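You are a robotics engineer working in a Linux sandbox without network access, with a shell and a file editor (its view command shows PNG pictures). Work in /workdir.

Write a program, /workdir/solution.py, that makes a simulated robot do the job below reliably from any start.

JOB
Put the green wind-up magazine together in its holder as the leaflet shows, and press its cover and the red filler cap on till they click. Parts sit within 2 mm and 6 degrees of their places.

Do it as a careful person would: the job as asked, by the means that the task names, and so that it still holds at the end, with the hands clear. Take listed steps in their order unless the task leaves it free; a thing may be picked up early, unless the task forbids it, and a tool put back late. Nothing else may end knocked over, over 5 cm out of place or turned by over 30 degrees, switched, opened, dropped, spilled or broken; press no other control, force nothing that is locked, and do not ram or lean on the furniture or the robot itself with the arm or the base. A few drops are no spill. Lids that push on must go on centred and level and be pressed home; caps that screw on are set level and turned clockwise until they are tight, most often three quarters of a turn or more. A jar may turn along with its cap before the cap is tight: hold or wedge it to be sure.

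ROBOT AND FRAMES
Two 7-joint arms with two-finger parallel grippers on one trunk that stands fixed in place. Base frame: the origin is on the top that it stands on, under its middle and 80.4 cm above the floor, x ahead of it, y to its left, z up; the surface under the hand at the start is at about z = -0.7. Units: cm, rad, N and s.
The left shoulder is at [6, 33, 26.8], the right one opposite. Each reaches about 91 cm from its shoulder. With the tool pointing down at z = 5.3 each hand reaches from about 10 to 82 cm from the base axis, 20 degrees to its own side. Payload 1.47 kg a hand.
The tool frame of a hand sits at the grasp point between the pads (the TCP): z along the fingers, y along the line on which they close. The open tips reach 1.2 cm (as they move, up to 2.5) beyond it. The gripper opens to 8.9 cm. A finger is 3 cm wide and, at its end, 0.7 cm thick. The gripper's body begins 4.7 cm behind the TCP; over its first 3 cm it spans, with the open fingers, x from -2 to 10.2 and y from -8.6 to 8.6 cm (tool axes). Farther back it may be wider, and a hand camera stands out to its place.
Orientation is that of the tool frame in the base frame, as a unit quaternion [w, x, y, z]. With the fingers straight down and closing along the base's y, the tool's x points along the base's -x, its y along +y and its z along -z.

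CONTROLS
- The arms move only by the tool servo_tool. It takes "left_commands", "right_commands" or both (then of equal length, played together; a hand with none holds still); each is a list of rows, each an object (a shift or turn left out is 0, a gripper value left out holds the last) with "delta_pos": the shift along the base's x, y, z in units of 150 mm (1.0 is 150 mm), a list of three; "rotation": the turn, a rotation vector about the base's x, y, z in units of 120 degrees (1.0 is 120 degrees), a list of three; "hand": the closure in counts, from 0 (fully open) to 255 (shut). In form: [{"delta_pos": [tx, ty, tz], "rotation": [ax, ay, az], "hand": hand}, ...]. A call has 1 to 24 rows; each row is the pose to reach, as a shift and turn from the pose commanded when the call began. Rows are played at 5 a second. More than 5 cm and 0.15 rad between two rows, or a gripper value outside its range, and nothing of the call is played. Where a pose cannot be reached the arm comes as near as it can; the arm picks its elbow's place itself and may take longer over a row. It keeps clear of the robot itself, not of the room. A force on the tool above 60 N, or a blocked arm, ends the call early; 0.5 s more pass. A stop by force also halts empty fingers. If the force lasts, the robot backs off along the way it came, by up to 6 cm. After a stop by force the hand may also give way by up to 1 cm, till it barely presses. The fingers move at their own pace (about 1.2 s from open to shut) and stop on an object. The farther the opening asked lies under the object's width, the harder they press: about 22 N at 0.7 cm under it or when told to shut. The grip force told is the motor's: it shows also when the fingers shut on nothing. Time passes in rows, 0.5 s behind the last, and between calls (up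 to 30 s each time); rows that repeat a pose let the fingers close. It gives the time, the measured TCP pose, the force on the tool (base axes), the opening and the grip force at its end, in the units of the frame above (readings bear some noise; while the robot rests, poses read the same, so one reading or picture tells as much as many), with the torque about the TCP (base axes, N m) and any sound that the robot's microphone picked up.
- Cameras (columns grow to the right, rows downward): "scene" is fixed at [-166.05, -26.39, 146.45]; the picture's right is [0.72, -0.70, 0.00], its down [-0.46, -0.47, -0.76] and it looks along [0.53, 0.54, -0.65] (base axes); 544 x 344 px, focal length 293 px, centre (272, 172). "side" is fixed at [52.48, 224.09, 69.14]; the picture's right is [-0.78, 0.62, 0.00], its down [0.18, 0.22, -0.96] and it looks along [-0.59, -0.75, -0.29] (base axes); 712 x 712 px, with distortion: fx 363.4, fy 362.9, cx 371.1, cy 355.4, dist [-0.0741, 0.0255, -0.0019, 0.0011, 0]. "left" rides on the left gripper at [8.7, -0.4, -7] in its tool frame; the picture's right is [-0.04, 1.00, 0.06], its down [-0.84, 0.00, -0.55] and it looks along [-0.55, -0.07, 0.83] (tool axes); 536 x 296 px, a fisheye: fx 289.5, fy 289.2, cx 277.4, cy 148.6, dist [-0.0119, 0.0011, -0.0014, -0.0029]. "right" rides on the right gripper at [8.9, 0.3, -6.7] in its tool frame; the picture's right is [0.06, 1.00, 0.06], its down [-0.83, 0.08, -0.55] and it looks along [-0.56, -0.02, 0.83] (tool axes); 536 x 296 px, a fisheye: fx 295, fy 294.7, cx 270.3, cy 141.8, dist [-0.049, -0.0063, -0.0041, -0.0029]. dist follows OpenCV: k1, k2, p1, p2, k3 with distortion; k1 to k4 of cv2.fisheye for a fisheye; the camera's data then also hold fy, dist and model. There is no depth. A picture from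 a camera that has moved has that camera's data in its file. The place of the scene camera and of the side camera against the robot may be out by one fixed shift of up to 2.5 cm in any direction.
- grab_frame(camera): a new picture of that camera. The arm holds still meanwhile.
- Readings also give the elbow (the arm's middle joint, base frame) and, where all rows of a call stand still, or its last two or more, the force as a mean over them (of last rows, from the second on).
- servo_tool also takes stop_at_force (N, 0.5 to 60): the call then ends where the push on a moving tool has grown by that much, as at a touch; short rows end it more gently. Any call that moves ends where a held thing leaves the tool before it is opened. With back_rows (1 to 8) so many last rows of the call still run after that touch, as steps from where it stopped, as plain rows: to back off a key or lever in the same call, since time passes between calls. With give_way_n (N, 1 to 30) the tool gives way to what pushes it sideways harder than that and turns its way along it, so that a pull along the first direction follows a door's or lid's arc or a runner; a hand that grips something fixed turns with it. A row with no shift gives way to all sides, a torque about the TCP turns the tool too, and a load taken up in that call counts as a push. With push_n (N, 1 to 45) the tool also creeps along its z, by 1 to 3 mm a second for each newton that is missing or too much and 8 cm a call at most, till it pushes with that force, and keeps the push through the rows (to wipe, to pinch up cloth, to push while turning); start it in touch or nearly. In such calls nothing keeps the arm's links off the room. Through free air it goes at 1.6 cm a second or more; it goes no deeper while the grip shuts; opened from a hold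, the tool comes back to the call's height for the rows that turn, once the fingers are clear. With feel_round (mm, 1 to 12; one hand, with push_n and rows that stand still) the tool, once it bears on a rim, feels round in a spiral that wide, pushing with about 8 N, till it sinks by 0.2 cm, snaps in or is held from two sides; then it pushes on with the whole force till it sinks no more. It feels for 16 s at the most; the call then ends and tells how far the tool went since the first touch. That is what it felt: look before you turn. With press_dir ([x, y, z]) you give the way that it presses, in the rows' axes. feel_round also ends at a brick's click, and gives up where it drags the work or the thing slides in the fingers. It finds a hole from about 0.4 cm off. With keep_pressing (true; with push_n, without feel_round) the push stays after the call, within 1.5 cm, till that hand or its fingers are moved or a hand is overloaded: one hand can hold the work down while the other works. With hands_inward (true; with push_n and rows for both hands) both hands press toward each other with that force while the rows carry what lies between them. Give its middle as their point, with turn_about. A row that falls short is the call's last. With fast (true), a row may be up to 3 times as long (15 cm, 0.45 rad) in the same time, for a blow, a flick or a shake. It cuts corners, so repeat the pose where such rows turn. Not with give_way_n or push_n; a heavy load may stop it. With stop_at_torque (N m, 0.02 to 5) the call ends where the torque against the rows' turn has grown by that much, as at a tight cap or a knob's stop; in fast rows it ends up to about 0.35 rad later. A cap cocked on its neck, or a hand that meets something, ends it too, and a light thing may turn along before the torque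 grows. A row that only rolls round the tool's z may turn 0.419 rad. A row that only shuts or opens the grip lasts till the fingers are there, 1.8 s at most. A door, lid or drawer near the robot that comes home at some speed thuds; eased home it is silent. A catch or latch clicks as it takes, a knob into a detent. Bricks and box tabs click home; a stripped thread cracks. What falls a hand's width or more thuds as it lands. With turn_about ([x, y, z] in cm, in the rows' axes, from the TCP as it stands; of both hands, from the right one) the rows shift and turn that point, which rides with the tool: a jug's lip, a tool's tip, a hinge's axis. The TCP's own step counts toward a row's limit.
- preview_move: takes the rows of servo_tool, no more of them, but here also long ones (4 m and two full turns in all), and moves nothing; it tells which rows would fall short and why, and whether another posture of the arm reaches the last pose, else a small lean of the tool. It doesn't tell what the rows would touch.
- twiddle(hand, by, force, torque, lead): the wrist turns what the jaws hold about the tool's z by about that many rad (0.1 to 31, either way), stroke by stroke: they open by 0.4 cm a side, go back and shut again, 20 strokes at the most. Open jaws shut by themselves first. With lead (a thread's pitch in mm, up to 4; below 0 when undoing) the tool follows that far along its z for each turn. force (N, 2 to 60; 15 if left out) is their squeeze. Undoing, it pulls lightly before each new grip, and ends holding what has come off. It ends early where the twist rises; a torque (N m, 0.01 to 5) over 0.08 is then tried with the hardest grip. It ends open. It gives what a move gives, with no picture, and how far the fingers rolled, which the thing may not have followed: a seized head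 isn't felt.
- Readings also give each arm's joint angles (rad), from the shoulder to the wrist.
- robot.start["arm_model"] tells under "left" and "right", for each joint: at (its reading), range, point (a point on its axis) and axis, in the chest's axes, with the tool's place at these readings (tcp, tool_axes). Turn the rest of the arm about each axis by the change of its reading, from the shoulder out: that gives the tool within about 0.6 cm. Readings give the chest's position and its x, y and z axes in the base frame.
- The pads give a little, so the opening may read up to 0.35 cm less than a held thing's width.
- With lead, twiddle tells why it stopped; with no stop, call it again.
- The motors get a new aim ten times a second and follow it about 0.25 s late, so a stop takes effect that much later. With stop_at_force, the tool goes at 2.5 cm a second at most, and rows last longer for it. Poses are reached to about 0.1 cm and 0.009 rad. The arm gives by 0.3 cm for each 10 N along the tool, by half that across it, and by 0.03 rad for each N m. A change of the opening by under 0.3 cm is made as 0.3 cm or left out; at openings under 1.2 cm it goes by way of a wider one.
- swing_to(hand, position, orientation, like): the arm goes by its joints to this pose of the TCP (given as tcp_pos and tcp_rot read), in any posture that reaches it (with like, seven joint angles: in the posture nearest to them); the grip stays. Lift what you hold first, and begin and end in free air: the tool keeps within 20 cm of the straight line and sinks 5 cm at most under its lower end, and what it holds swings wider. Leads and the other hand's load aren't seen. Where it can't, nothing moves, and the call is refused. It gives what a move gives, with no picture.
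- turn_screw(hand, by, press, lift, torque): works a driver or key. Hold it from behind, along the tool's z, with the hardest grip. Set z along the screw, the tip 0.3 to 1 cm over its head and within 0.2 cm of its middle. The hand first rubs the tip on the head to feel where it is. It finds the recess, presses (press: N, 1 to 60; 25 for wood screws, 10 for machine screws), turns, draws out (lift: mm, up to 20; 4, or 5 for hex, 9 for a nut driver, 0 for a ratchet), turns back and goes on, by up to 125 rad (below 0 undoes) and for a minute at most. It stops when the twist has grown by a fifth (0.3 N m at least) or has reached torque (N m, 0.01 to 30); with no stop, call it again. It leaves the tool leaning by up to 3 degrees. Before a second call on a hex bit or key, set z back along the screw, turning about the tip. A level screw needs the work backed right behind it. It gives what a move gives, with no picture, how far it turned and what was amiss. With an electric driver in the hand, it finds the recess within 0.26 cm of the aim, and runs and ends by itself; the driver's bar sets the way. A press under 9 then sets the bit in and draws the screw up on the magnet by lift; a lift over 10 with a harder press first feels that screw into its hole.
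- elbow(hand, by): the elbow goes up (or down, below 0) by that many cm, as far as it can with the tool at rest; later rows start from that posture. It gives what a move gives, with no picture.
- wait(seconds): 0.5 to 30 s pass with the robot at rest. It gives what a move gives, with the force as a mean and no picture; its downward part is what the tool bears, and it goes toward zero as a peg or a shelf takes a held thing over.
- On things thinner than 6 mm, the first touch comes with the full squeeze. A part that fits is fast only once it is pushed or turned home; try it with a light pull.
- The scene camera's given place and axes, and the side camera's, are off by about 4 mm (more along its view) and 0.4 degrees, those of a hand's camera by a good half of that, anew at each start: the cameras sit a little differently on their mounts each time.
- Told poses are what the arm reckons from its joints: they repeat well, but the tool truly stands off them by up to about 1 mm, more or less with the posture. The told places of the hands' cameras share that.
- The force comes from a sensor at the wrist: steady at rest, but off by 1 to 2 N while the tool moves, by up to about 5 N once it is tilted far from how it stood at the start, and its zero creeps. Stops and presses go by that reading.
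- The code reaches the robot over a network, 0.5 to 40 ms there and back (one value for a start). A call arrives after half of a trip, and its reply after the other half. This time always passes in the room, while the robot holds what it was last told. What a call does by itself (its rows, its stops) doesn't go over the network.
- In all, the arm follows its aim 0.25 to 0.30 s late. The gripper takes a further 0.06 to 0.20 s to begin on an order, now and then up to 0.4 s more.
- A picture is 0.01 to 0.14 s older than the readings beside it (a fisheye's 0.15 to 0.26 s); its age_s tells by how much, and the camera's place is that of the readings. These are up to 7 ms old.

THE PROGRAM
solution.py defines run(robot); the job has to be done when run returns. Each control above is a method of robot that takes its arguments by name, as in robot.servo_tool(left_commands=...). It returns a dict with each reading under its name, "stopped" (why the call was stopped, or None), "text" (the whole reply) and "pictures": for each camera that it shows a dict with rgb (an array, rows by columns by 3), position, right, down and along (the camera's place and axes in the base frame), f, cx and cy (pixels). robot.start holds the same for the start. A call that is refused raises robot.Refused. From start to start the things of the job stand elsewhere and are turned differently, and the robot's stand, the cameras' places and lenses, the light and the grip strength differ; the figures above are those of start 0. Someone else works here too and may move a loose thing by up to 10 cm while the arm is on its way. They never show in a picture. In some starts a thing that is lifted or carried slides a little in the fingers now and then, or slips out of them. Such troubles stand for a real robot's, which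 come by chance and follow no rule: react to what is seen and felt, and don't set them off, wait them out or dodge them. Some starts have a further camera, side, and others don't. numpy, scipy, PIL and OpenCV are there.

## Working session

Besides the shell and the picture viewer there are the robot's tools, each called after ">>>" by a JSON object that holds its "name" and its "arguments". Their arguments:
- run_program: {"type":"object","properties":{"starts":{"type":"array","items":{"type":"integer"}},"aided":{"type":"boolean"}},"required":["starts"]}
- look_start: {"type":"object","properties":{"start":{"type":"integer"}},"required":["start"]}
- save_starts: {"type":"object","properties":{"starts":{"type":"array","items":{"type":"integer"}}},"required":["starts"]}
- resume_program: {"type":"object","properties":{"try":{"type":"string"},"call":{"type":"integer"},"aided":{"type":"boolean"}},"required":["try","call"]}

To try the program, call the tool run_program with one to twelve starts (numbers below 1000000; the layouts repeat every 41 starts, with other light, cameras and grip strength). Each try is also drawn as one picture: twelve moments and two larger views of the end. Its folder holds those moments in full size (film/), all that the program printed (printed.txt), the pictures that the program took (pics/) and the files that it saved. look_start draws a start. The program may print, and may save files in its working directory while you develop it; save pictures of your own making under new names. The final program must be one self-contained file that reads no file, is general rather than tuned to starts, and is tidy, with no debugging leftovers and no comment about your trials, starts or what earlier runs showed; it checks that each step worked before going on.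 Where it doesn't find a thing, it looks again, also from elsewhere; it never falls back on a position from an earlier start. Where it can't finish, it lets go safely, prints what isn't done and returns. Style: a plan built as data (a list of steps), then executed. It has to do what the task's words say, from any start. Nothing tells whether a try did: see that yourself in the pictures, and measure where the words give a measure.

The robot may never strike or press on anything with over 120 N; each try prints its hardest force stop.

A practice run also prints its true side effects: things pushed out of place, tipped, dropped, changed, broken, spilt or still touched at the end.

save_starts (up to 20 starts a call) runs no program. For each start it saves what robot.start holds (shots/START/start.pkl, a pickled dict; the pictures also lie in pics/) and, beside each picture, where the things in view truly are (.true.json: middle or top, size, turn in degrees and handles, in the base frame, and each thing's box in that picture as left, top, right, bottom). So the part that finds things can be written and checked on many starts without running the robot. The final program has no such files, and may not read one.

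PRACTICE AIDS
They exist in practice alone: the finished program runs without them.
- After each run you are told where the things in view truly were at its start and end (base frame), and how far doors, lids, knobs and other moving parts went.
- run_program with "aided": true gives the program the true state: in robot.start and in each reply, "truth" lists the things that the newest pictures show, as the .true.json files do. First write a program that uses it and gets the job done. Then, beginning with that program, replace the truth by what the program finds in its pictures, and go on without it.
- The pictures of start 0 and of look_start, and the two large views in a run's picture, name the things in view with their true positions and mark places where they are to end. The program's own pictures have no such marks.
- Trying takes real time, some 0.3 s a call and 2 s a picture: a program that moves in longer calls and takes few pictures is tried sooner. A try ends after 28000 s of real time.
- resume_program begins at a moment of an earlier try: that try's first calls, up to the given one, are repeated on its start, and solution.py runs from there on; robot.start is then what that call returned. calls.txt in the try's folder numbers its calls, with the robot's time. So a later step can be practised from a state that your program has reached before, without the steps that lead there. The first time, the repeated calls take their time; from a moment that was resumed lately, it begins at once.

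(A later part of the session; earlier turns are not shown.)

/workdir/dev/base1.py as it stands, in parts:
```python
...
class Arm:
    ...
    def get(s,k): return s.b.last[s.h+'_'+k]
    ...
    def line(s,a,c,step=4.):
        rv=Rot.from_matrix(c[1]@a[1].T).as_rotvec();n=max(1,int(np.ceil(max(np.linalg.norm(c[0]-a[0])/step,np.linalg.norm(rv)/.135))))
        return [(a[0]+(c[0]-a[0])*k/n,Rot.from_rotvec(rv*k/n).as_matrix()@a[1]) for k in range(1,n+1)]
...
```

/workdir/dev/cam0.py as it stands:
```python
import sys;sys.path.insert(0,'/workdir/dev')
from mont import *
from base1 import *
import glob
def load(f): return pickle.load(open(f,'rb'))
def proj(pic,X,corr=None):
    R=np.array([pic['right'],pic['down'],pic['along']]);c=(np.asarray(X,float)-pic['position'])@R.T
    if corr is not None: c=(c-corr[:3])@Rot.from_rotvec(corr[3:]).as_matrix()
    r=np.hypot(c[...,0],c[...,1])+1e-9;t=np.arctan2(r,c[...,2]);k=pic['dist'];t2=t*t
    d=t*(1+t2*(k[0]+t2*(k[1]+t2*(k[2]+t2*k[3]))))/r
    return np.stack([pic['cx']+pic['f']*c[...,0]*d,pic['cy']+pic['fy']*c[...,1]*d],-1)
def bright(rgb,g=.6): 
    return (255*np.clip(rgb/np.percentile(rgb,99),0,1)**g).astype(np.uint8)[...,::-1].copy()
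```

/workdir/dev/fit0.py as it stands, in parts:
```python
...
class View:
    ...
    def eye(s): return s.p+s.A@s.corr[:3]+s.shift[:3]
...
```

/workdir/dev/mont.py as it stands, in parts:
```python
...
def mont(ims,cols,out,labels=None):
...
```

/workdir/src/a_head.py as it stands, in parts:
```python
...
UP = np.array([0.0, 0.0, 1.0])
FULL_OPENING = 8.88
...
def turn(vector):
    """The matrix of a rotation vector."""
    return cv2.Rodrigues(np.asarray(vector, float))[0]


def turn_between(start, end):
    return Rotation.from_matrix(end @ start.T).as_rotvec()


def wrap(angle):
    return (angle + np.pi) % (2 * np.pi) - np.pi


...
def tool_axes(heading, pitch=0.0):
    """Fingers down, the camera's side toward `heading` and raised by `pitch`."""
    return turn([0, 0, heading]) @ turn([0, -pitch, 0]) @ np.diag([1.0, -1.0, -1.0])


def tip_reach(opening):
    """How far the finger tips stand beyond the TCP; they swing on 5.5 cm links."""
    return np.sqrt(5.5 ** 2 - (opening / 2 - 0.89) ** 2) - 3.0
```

View /workdir/dev/a.png

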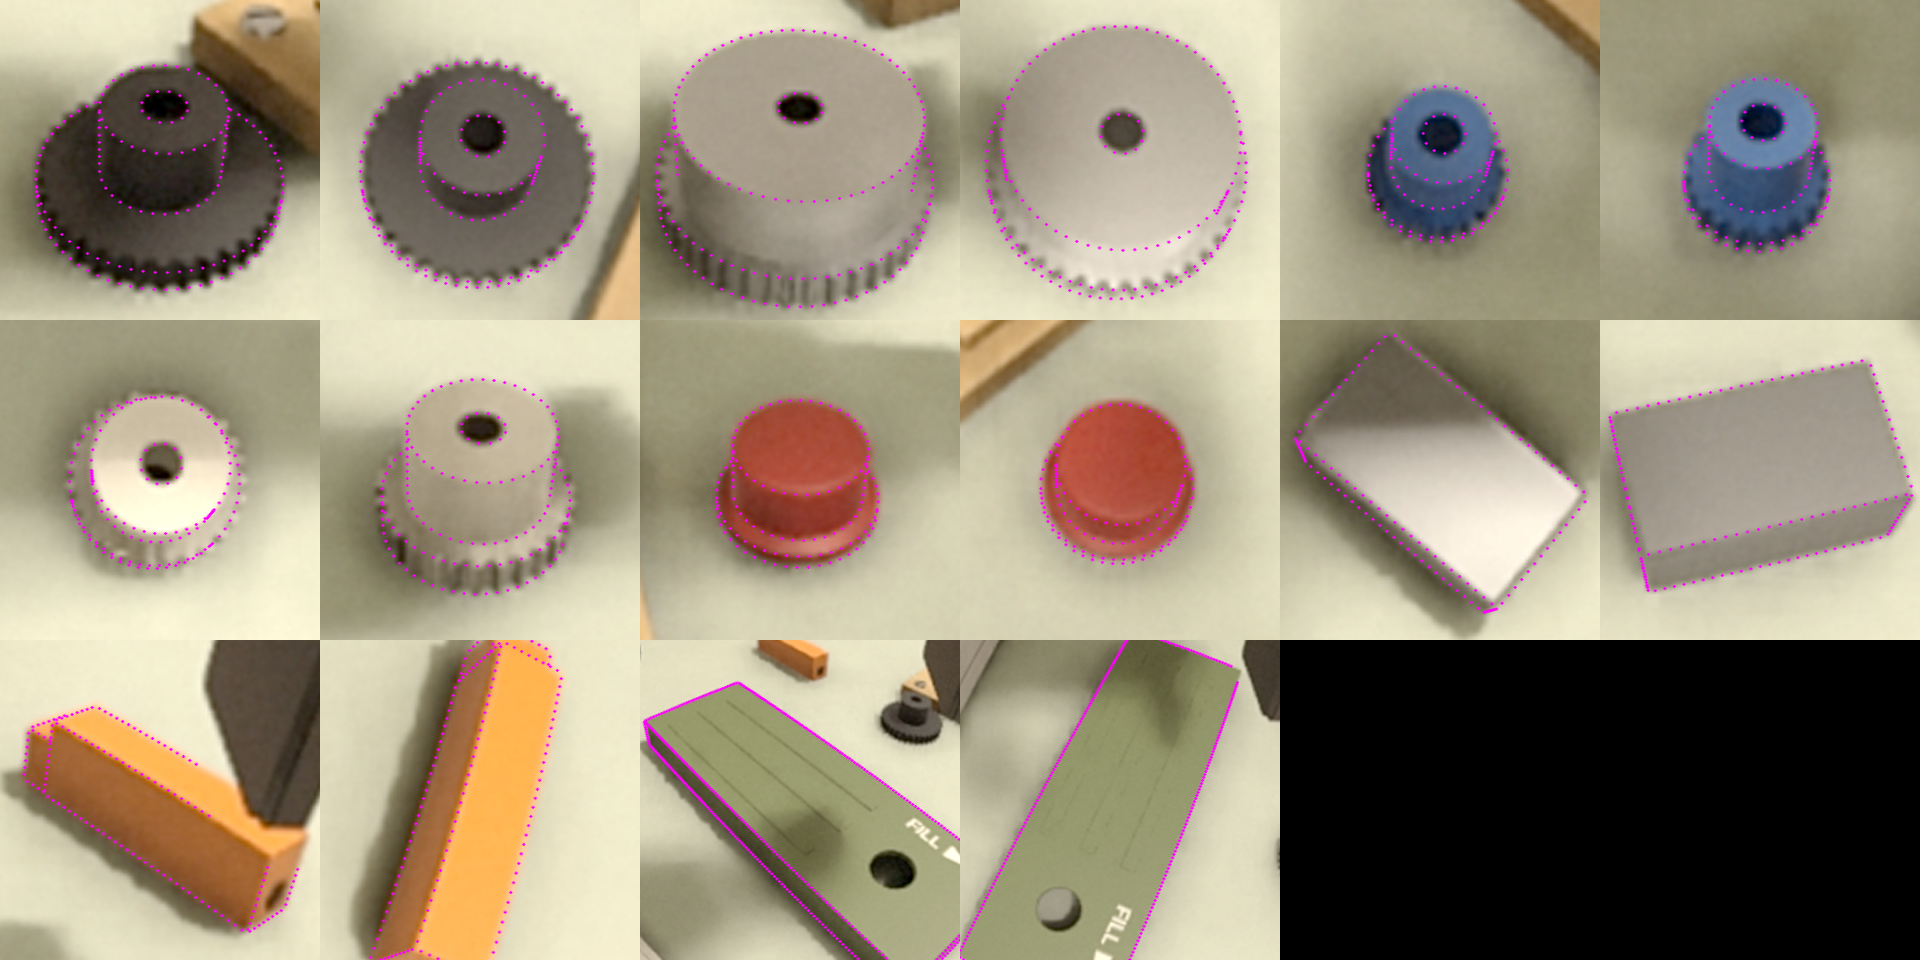

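```bash
cd /workdir
cat > src/e_arm.py <<'E'
# ---------------------------------------------------------------- arms

WRIST_LENGTH = 24.7


@dataclass
class Pose:
    position: np.ndarray
    axes: np.ndarray

    def shifted(self, shift):
        return Pose(self.position + shift, self.axes)

    def at_height(self, z):
        return Pose(np.r_[self.position[:2], z], self.axes)

    def world(self, points):
        return points @ self.axes.T + self.position

    def local(self, points):
        return (points - self.position) @ self.axes


def beads(start, end, radius, count):
    """Spheres (x, y, z, radius) in a row."""
    return np.c_[np.linspace(start, end, count), np.full(count, radius)]


def gap_between(first, second):
    apart = np.linalg.norm(first[:, None, :3] - second[None, :, :3], axis=2)
    return (apart - first[:, None, 3] - second[None, :, 3]).min()


MAST = np.vstack([beads([0, 0, 1], [0, 0, 6], 4.8, 3), beads([-8, 0, 10], [4.5, 0, 10], 3.0, 6),
                  beads([-2, 0, 12], [-15, 0, 68], 2.4, 20), beads([-12, -4, 76], [-12, 4, 76], 6.0, 3)])


def hand_spheres(pose, opening):
    """The gripper above its finger tips, with its camera and the box opposite."""
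    rows = [beads([8.9, 0, -7.6], [9.6, 0, -8.6], 2.3, 2), beads([8, 0, -10], [4, 0, -13], 1.6, 3)]
    for side in (-1, 1):
        finger, end = side * opening / 2, tip_reach(opening)
        rows += [beads([0, side * 1.8, -8.5], [0, side * 1.0, -14], 3.8, 3),
                 beads([-4.6, side, -9.5], [-4.6, side, -13], 2.2, 2),
                 beads([0, finger + side * 0.4, end - 4], [0, finger + side * 2.6, end - 7.5], 1.8, 3)]
    spheres = np.vstack(rows)
    spheres[:, :3] = pose.world(spheres[:, :3])
    return spheres


class Arm:
    """One arm: its kinematics and its plain moves. `readings` is shared with the other arm."""

    def __init__(self, robot, side, readings):
        self.robot, self.side, self.readings = robot, side, readings
        self.model = {key: np.array(value, float) for key, value in robot.start["arm_model"][side].items()}
        self.chest = np.array(readings["chest position"], float)
        self.shoulder = self.model["point"][0] + self.chest
        self.aim = self.pose
        picture = robot.start["pictures"][side]
        self.lens = self.pose.local(np.array(picture["position"]))
        self.sight = np.array(picture["along"]) @ self.pose.axes
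        self.mount_error = np.zeros(6)
        self.calibrated = False
        self.clicks = 0

    @property
    def pose(self):
        axes = Rotation.from_quat(np.roll(self.readings[self.side + "_tcp_rot"], -1)).as_matrix()
        return Pose(np.array(self.readings[self.side + "_tcp_pos"], float), axes)

    @property
    def joints(self):
        return np.array(self.readings[self.side + "_joint angles"], float)

    @property
    def opening(self):
        return self.readings[self.side + "_opening"]

    def chain(self, joints):
        """The joints' points and axes, and the tool's pose."""
        spin, shift, points, axes = np.eye(3), self.chest, [], []
        for point, axis, angle in zip(self.model["point"], self.model["axis"], joints - self.model["at"]):
            points.append(spin @ point + shift)
            axes.append(spin @ axis)
            spin = spin @ turn(axis * angle)
            shift = points[-1] - spin @ point
        tool = Pose(spin @ self.model["tcp"] + shift, spin @ self.model["tool_axes"].T)
        return np.array(points), np.array(axes), tool

    def polar(self, pose):
        """The wrist's radius and bearing about the shoulder; the tool's height, twist and pitch."""
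        wrist = pose.world(-WRIST_LENGTH * UP) - self.shoulder
        bearing = np.arctan2(wrist[1], wrist[0])
        heading = np.arctan2(pose.axes[0, 1], -pose.axes[1, 1])
        return np.array([np.hypot(*wrist[:2]), bearing, pose.position[2], wrap(heading - bearing),
                         np.arctan2(pose.axes[2, 0], -pose.axes[2, 2])])

    def from_polar(self, radius, bearing, height, twist, pitch):
        axes = tool_axes(bearing + twist, pitch)
        wrist = self.shoulder + radius * np.array([np.cos(bearing), np.sin(bearing), 0])
        return Pose(wrist + WRIST_LENGTH * axes[:, 2], axes).at_height(height)

    def posture(self, pose):
        """The joint angles that reach the pose with the elbow up, or None."""
        if not 19 < np.linalg.norm(pose.world(-WRIST_LENGTH * UP) - self.shoulder) < 71.5:
            return None
        _, bearing, _, twist, _ = self.polar(pose)
        first, last = np.sign(self.model["axis"][[0, 6], 2])
        joints = np.array([first * bearing, -0.1, 0, 2.1, 0, 1.14, last * twist])
        ease = np.array([1, 1, 0.1, 1, 1, 1, 1])
        for _ in range(30):
            points, axes, tool = self.chain(joints)
            miss = np.r_[(pose.position - tool.position) / 30, turn_between(tool.axes, pose.axes)]
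            if np.abs(miss).max() < 2e-3:
                low, high = self.model["range"].T
                return joints if np.all((joints > low + 0.06) & (joints < high - 0.06)) else None
            slope = np.c_[np.cross(axes, tool.position - points) / 30, axes].T
            step = ease * (slope.T @ np.linalg.solve(slope * ease @ slope.T + 1e-3 * np.eye(6), miss))
            joints = joints + step / max(1, np.abs(step).max() / 0.4)
        return None

    def pedestal(self):
        foot = np.r_[self.shoulder[:2], 0]
        return np.vstack([beads(foot - UP, foot, 6.3, 1), beads(foot + 3 * UP, foot + 15 * UP, 5.0, 5),
                          beads(foot + 19 * UP, foot, 6.0, 1), beads(self.shoulder, foot, 10.0, 1)])

    def links(self, joints):
        """Spheres round the upper arm, and round the forearm and wrist."""
        points, axes, tool = self.chain(joints)
        bend = points[4] + axes[4] * ((points[3] - points[4]) @ axes[4])
        upper = np.vstack([beads(points[1], points[2], 7.0, 6)[1:], beads(points[3], bend, 7.5, 2)])
        lower = np.vstack([beads(bend, points[4], 5.5, 7), beads(points[4] - 3 * axes[5], points[4] + 3 * axes[5], 5.5, 2),
                           beads(tool.world(-WRIST_LENGTH * UP), tool.world(-17 * UP), 4.6, 3)])
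        return upper, lower

    def body(self):
        return np.vstack([self.pedestal(), *self.links(self.joints), hand_spheres(self.pose, self.opening)])

    def looking_at(self, target, distance, heading, pitch):
        axes = tool_axes(heading, pitch)
        return Pose(target - axes @ (self.lens + distance * self.sight), axes)

    def _note(self, reply, aim):
        """Takes in a reply; True if the move went all the way."""
        self.readings.update(reply)
        self.clicks += "click" in reply["text"]
        whole = not reply["stopped"] and "out of reach" not in reply["text"]
        self.aim = aim if whole and aim is not None else self.pose
        return whole

    def _rows(self, pose, stride, rests, opening=None):
        shift, spin = pose.position - self.aim.position, turn_between(self.aim.axes, pose.axes)
        count = int(max(np.linalg.norm(shift) / stride, np.linalg.norm(spin) / 0.13)) + 1
        count = min(count, 24 - rests)
        grip = {} if opening is None else {"hand": float(np.clip(255 * (1 - opening / FULL_OPENING), 0, 255))}
        shares = [step / count for step in range(1, count + 1)] + [1.0] * rests
        return {self.side + "_commands": [{"delta_pos": (shift * share / 15).tolist(),
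                                           "rotation": (spin * share / np.radians(120)).tolist(), **grip}
                                          for share in shares]}

    def can_slide(self, pose):
        return "fall short" not in self.robot.preview_move(**self._rows(pose, 4.0, 0))["text"]

    def slide(self, pose, stride=3.0, rests=1, opening=None, **options):
        """Moves in a straight line."""
        reply = self.robot.servo_tool(**self._rows(pose, stride, rests, opening), **options)
        return self._note(reply, None if "push_n" in options else pose)

    def set_opening(self, opening):
        self.slide(self.aim, opening=opening, rests=2)

    def swing(self, pose, joints):
        """Moves by the joints."""
        orientation = np.roll(Rotation.from_matrix(pose.axes).as_quat(), 1)
        reply = self.robot.swing_to(hand=self.side, position=pose.position.tolist(),
                                    orientation=orientation.tolist(), like=joints.tolist())
        return self._note(reply, pose)
E
cat > dev/t6.py <<'E'
from fit0 import *
exec(open('/workdir/src/e_arm.py').read())
class Rb: pass
def projf(p,X):
    c=(X-p['position'])@np.array([p['right'],p['down'],p['along']]).T
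    K=np.array([[p['f'],0,p['cx']],[0,p.get('fy',p['f']),p['cy']],[0,0,1]])
    return cv2.projectPoints(c,np.zeros(3),np.zeros(3),K,np.array(p.get('dist',np.zeros(5)),float))[0][:,0],p['f']/c[:,2]
ims=[]
for s,f,c in((30,'runs/006_start30/side1.pkl',0),(7,None,'side'),(3,None,'scene')):
    r=Rb();r.start=load(f'shots/{s}/start.pkl');rd=dict(r.start);A=[Arm(r,h,rd) for h in('left','right')]
    if f: d=load(f);rd.update(d['read']);p=d['pic']
    else: p=r.start['pictures'][c]
    for a in A:
        t=a.chain(a.joints)[2];t0=time.time();print(t.position-a.pose.position,turn_between(t.axes,a.pose.axes),a.posture(a.pose),time.time()-t0)
    im=p['rgb'][...,::-1].copy();S=np.vstack([MAST]+[a.body() for a in A]);uv,k=projf(p,S[:,:3])
    for u,rr in zip(uv,k*S[:,3]):
        if rr>0 and abs(u).max()<3000: cv2.circle(im,tuple(u.astype(int)),int(rr),(0,255,0),1)
    ims.append(im[:,:640])
mont(ims,3,'dev/a.png')
E
python3 dev/t6.py
```

```text
[-0.018 -0.03  -0.007] [-0.    -0.001  0.   ] [-0.399 -0.278 -0.     2.235  0.001  1.183  2.747] 0.0013318061828613281
[ 0.044 -0.022 -0.027] [0.    0.    0.001] [ 0.85  -0.292  0.     2.678 -0.002  0.757 -2.292] 0.0009779930114746094
[-0.004  0.033 -0.009] [ 0.001 -0.     0.001] [-1.249 -0.269  0.     2.061 -0.001  1.347  1.893] 0.0008904933929443359
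[ 0.039 -0.031 -0.004] [ 0.001 -0.001  0.002] [ 0.711  0.176 -0.     1.601  0.     1.364 -2.43 ] 0.0007317066192626953
[-0.016 -0.048  0.008] [0.    0.    0.001] [ 0.174 -0.555  0.     2.321 -0.     1.375 -2.965] 0.0010669231414794922
[-0.001 -0.013 -0.035] [-0.    -0.002  0.002] [ 0.643  0.085  0.     1.592 -0.001  1.463 -2.498] 0.0008912086486816406
```

View /workdir/dev/a.png

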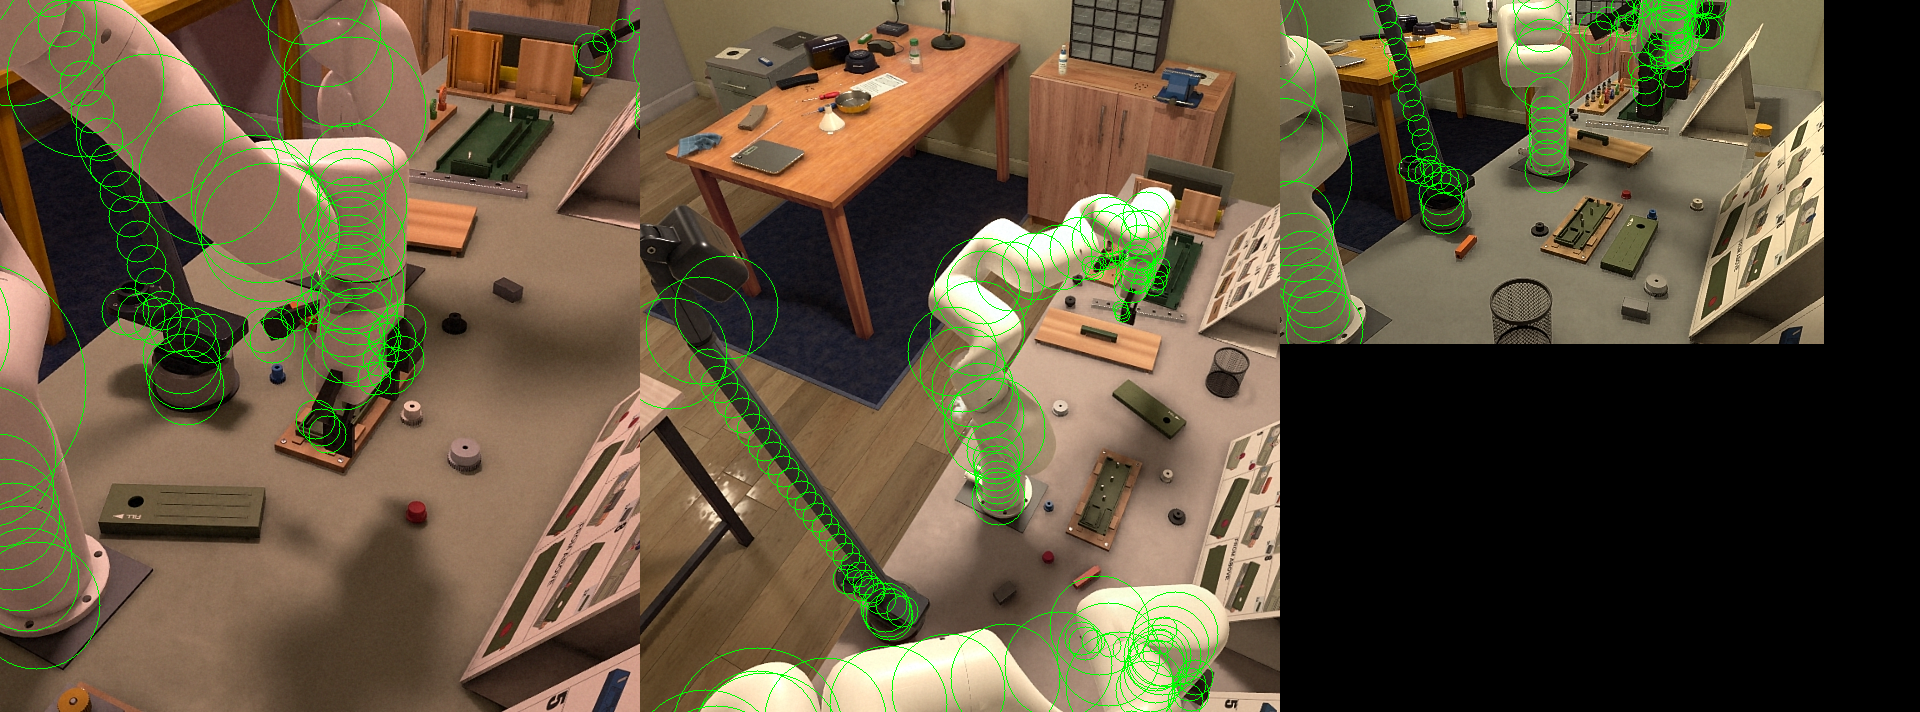

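```bash
cd /workdir && ls . dev src runs && cat src/a_head.py src/b_solids.py
```

```text
.:
dev
pics
runs
shots
solution.py
src
start0

dev:
a.png
b.png
base0.py
base1.py
c39.pkl
c39b.pkl
cam0.py
fit0.py
lay0.png
lay1.png
lay2.png
layouts.py
mont.py
t1.py
t2.py
t3.py
t4.py
t5.py
t6.py

runs:
002_start1
005_start0
006_start30
007_start39

src:
a_head.py
b_solids.py
e_arm.py
"""Assembles the green wind-up magazine in its holder.

The hand cameras survey the bench, are calibrated on the holder, and measure
every part by fitting its edges. Lengths are in cm, angles in rad, forces in N.
"""
from dataclasses import dataclass
from itertools import product

import cv2
import numpy as np
from scipy import ndimage
from scipy.spatial.transform import Rotation

UP = np.array([0.0, 0.0, 1.0])
FULL_OPENING = 8.88


class Trouble(Exception):
    """A step did not work."""


def turn(vector):
    """The matrix of a rotation vector."""
    return cv2.Rodrigues(np.asarray(vector, float))[0]


def turn_between(start, end):
    return Rotation.from_matrix(end @ start.T).as_rotvec()


def wrap(angle):
    return (angle + np.pi) % (2 * np.pi) - np.pi


def unit(vectors):
    return vectors / (np.linalg.norm(vectors, axis=-1, keepdims=True) + 1e-12)


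def tool_axes(heading, pitch=0.0):
    """Fingers down, the camera's side toward `heading` and raised by `pitch`."""
    return turn([0, 0, heading]) @ turn([0, -pitch, 0]) @ np.diag([1.0, -1.0, -1.0])


def tip_reach(opening):
    """How far the finger tips stand beyond the TCP; they swing on 5.5 cm links."""
    return np.sqrt(5.5 ** 2 - (opening / 2 - 0.89) ** 2) - 3.0
# ---------------------------------------------------------------- solids

class Box:
    def __init__(self, x, y, z):
        self.low, self.high = np.sort([x, y, z]).T.astype(float)

    def edges(self, eye, spacing):
        """Points on the edges that face the eye, their directions and, on the outline, the way out."""
        bounds = np.array([self.low, self.high])
        facing = np.array([eye < self.low, eye > self.high])
        found = []
        for axis, i, j in product(range(3), (0, 1), (0, 1)):
            a, b = (axis + 1) % 3, (axis + 2) % 3
            length = self.high[axis] - self.low[axis]
            if length < 0.3 or not (facing[i, a] or facing[j, b]):
                continue
            count = max(2, int(length / spacing))
            rows = np.zeros((count, 3, 3))
            rows[:, 0, axis] = self.low[axis] + length * (np.arange(count) + 0.7) / (count + 0.4)
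            rows[:, 0, a], rows[:, 0, b] = bounds[i, a], bounds[j, b]
            rows[:, 1, axis] = 1
            if facing[i, a] != facing[j, b]:
                rows[:, 2, a], rows[:, 2, b] = 2 * i - 1, 2 * j - 1
            found.append(rows)
        return np.concatenate(found) if found else np.zeros((0, 3, 3))

    def hides(self, points, eye, grow=-0.015):
        """Which points' lines of sight pass through the solid."""
        way = eye - points + 1e-9
        first, second = (self.low - grow - points) / way, (self.high + grow - points) / way
        enter, leave = np.minimum(first, second).max(-1), np.maximum(first, second).min(-1)
        return (enter < leave) & (leave > 0) & (enter < 1)


class Cylinder:
    """Stands upright; with no height it is a circle, such as the mouth of a hole."""

    def __init__(self, radius, z, at=(0, 0)):
        self.radius, self.at = radius, np.array(at, float)
        self.low, self.high = np.r_[self.at - radius, z[0]], np.r_[self.at + radius, z[1]]

    def edges(self, eye, spacing):
        count = max(12, int(2 * np.pi * self.radius / spacing))
        angles = 2 * np.pi * np.arange(count) / count
        out = np.c_[np.cos(angles), np.sin(angles), np.zeros(count)]
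        along = np.c_[-out[:, 1], out[:, 0], np.zeros(count)]
        toward = eye[:2] - self.at
        near = out[:, :2] @ toward > self.radius
        rim = np.r_[self.at, 0] + self.radius * out
        found = [np.stack([rim + self.high[2] * UP, along, out * ~near[:, None]], 1)]
        height = self.high[2] - self.low[2]
        if height > 0 and near.any():
            found.append(np.stack([rim + self.low[2] * UP, along, out], 1)[near])
            count = int(height / spacing)
            levels = self.low[2] + height * (np.arange(count) + 0.7) / (count + 0.4)
            for side in (-1, 1):
                angle = np.arctan2(*toward[::-1]) + side * np.arccos(self.radius / np.hypot(*toward))
                rows = np.zeros((count, 3, 3))
                rows[:, 2, :2] = np.cos(angle), np.sin(angle)
                rows[:, 0] = np.c_[self.at + self.radius * rows[:, 2, :2], levels]
                rows[:, 1] = UP
                found.append(rows)
        return np.concatenate(found)

    def hides(self, points, eye, grow=-0.015):
        if self.high[2] - self.low[2] + 2 * grow <= 0:
            return np.zeros(len(points), bool)
        way = eye - points + 1e-9
        ends = np.array([self.low[2] - grow, self.high[2] + grow])
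        enter, leave = np.sort((ends - points[:, 2:]) / way[:, 2:]).clip(0, 1).T
        flat, start = way[:, :2], points[:, :2] - self.at
        nearest = np.clip(-(start * flat).sum(1) / (flat * flat).sum(1), enter, leave)
        return (enter < leave) & (np.hypot(*(start + nearest[:, None] * flat).T) < self.radius + grow)
```

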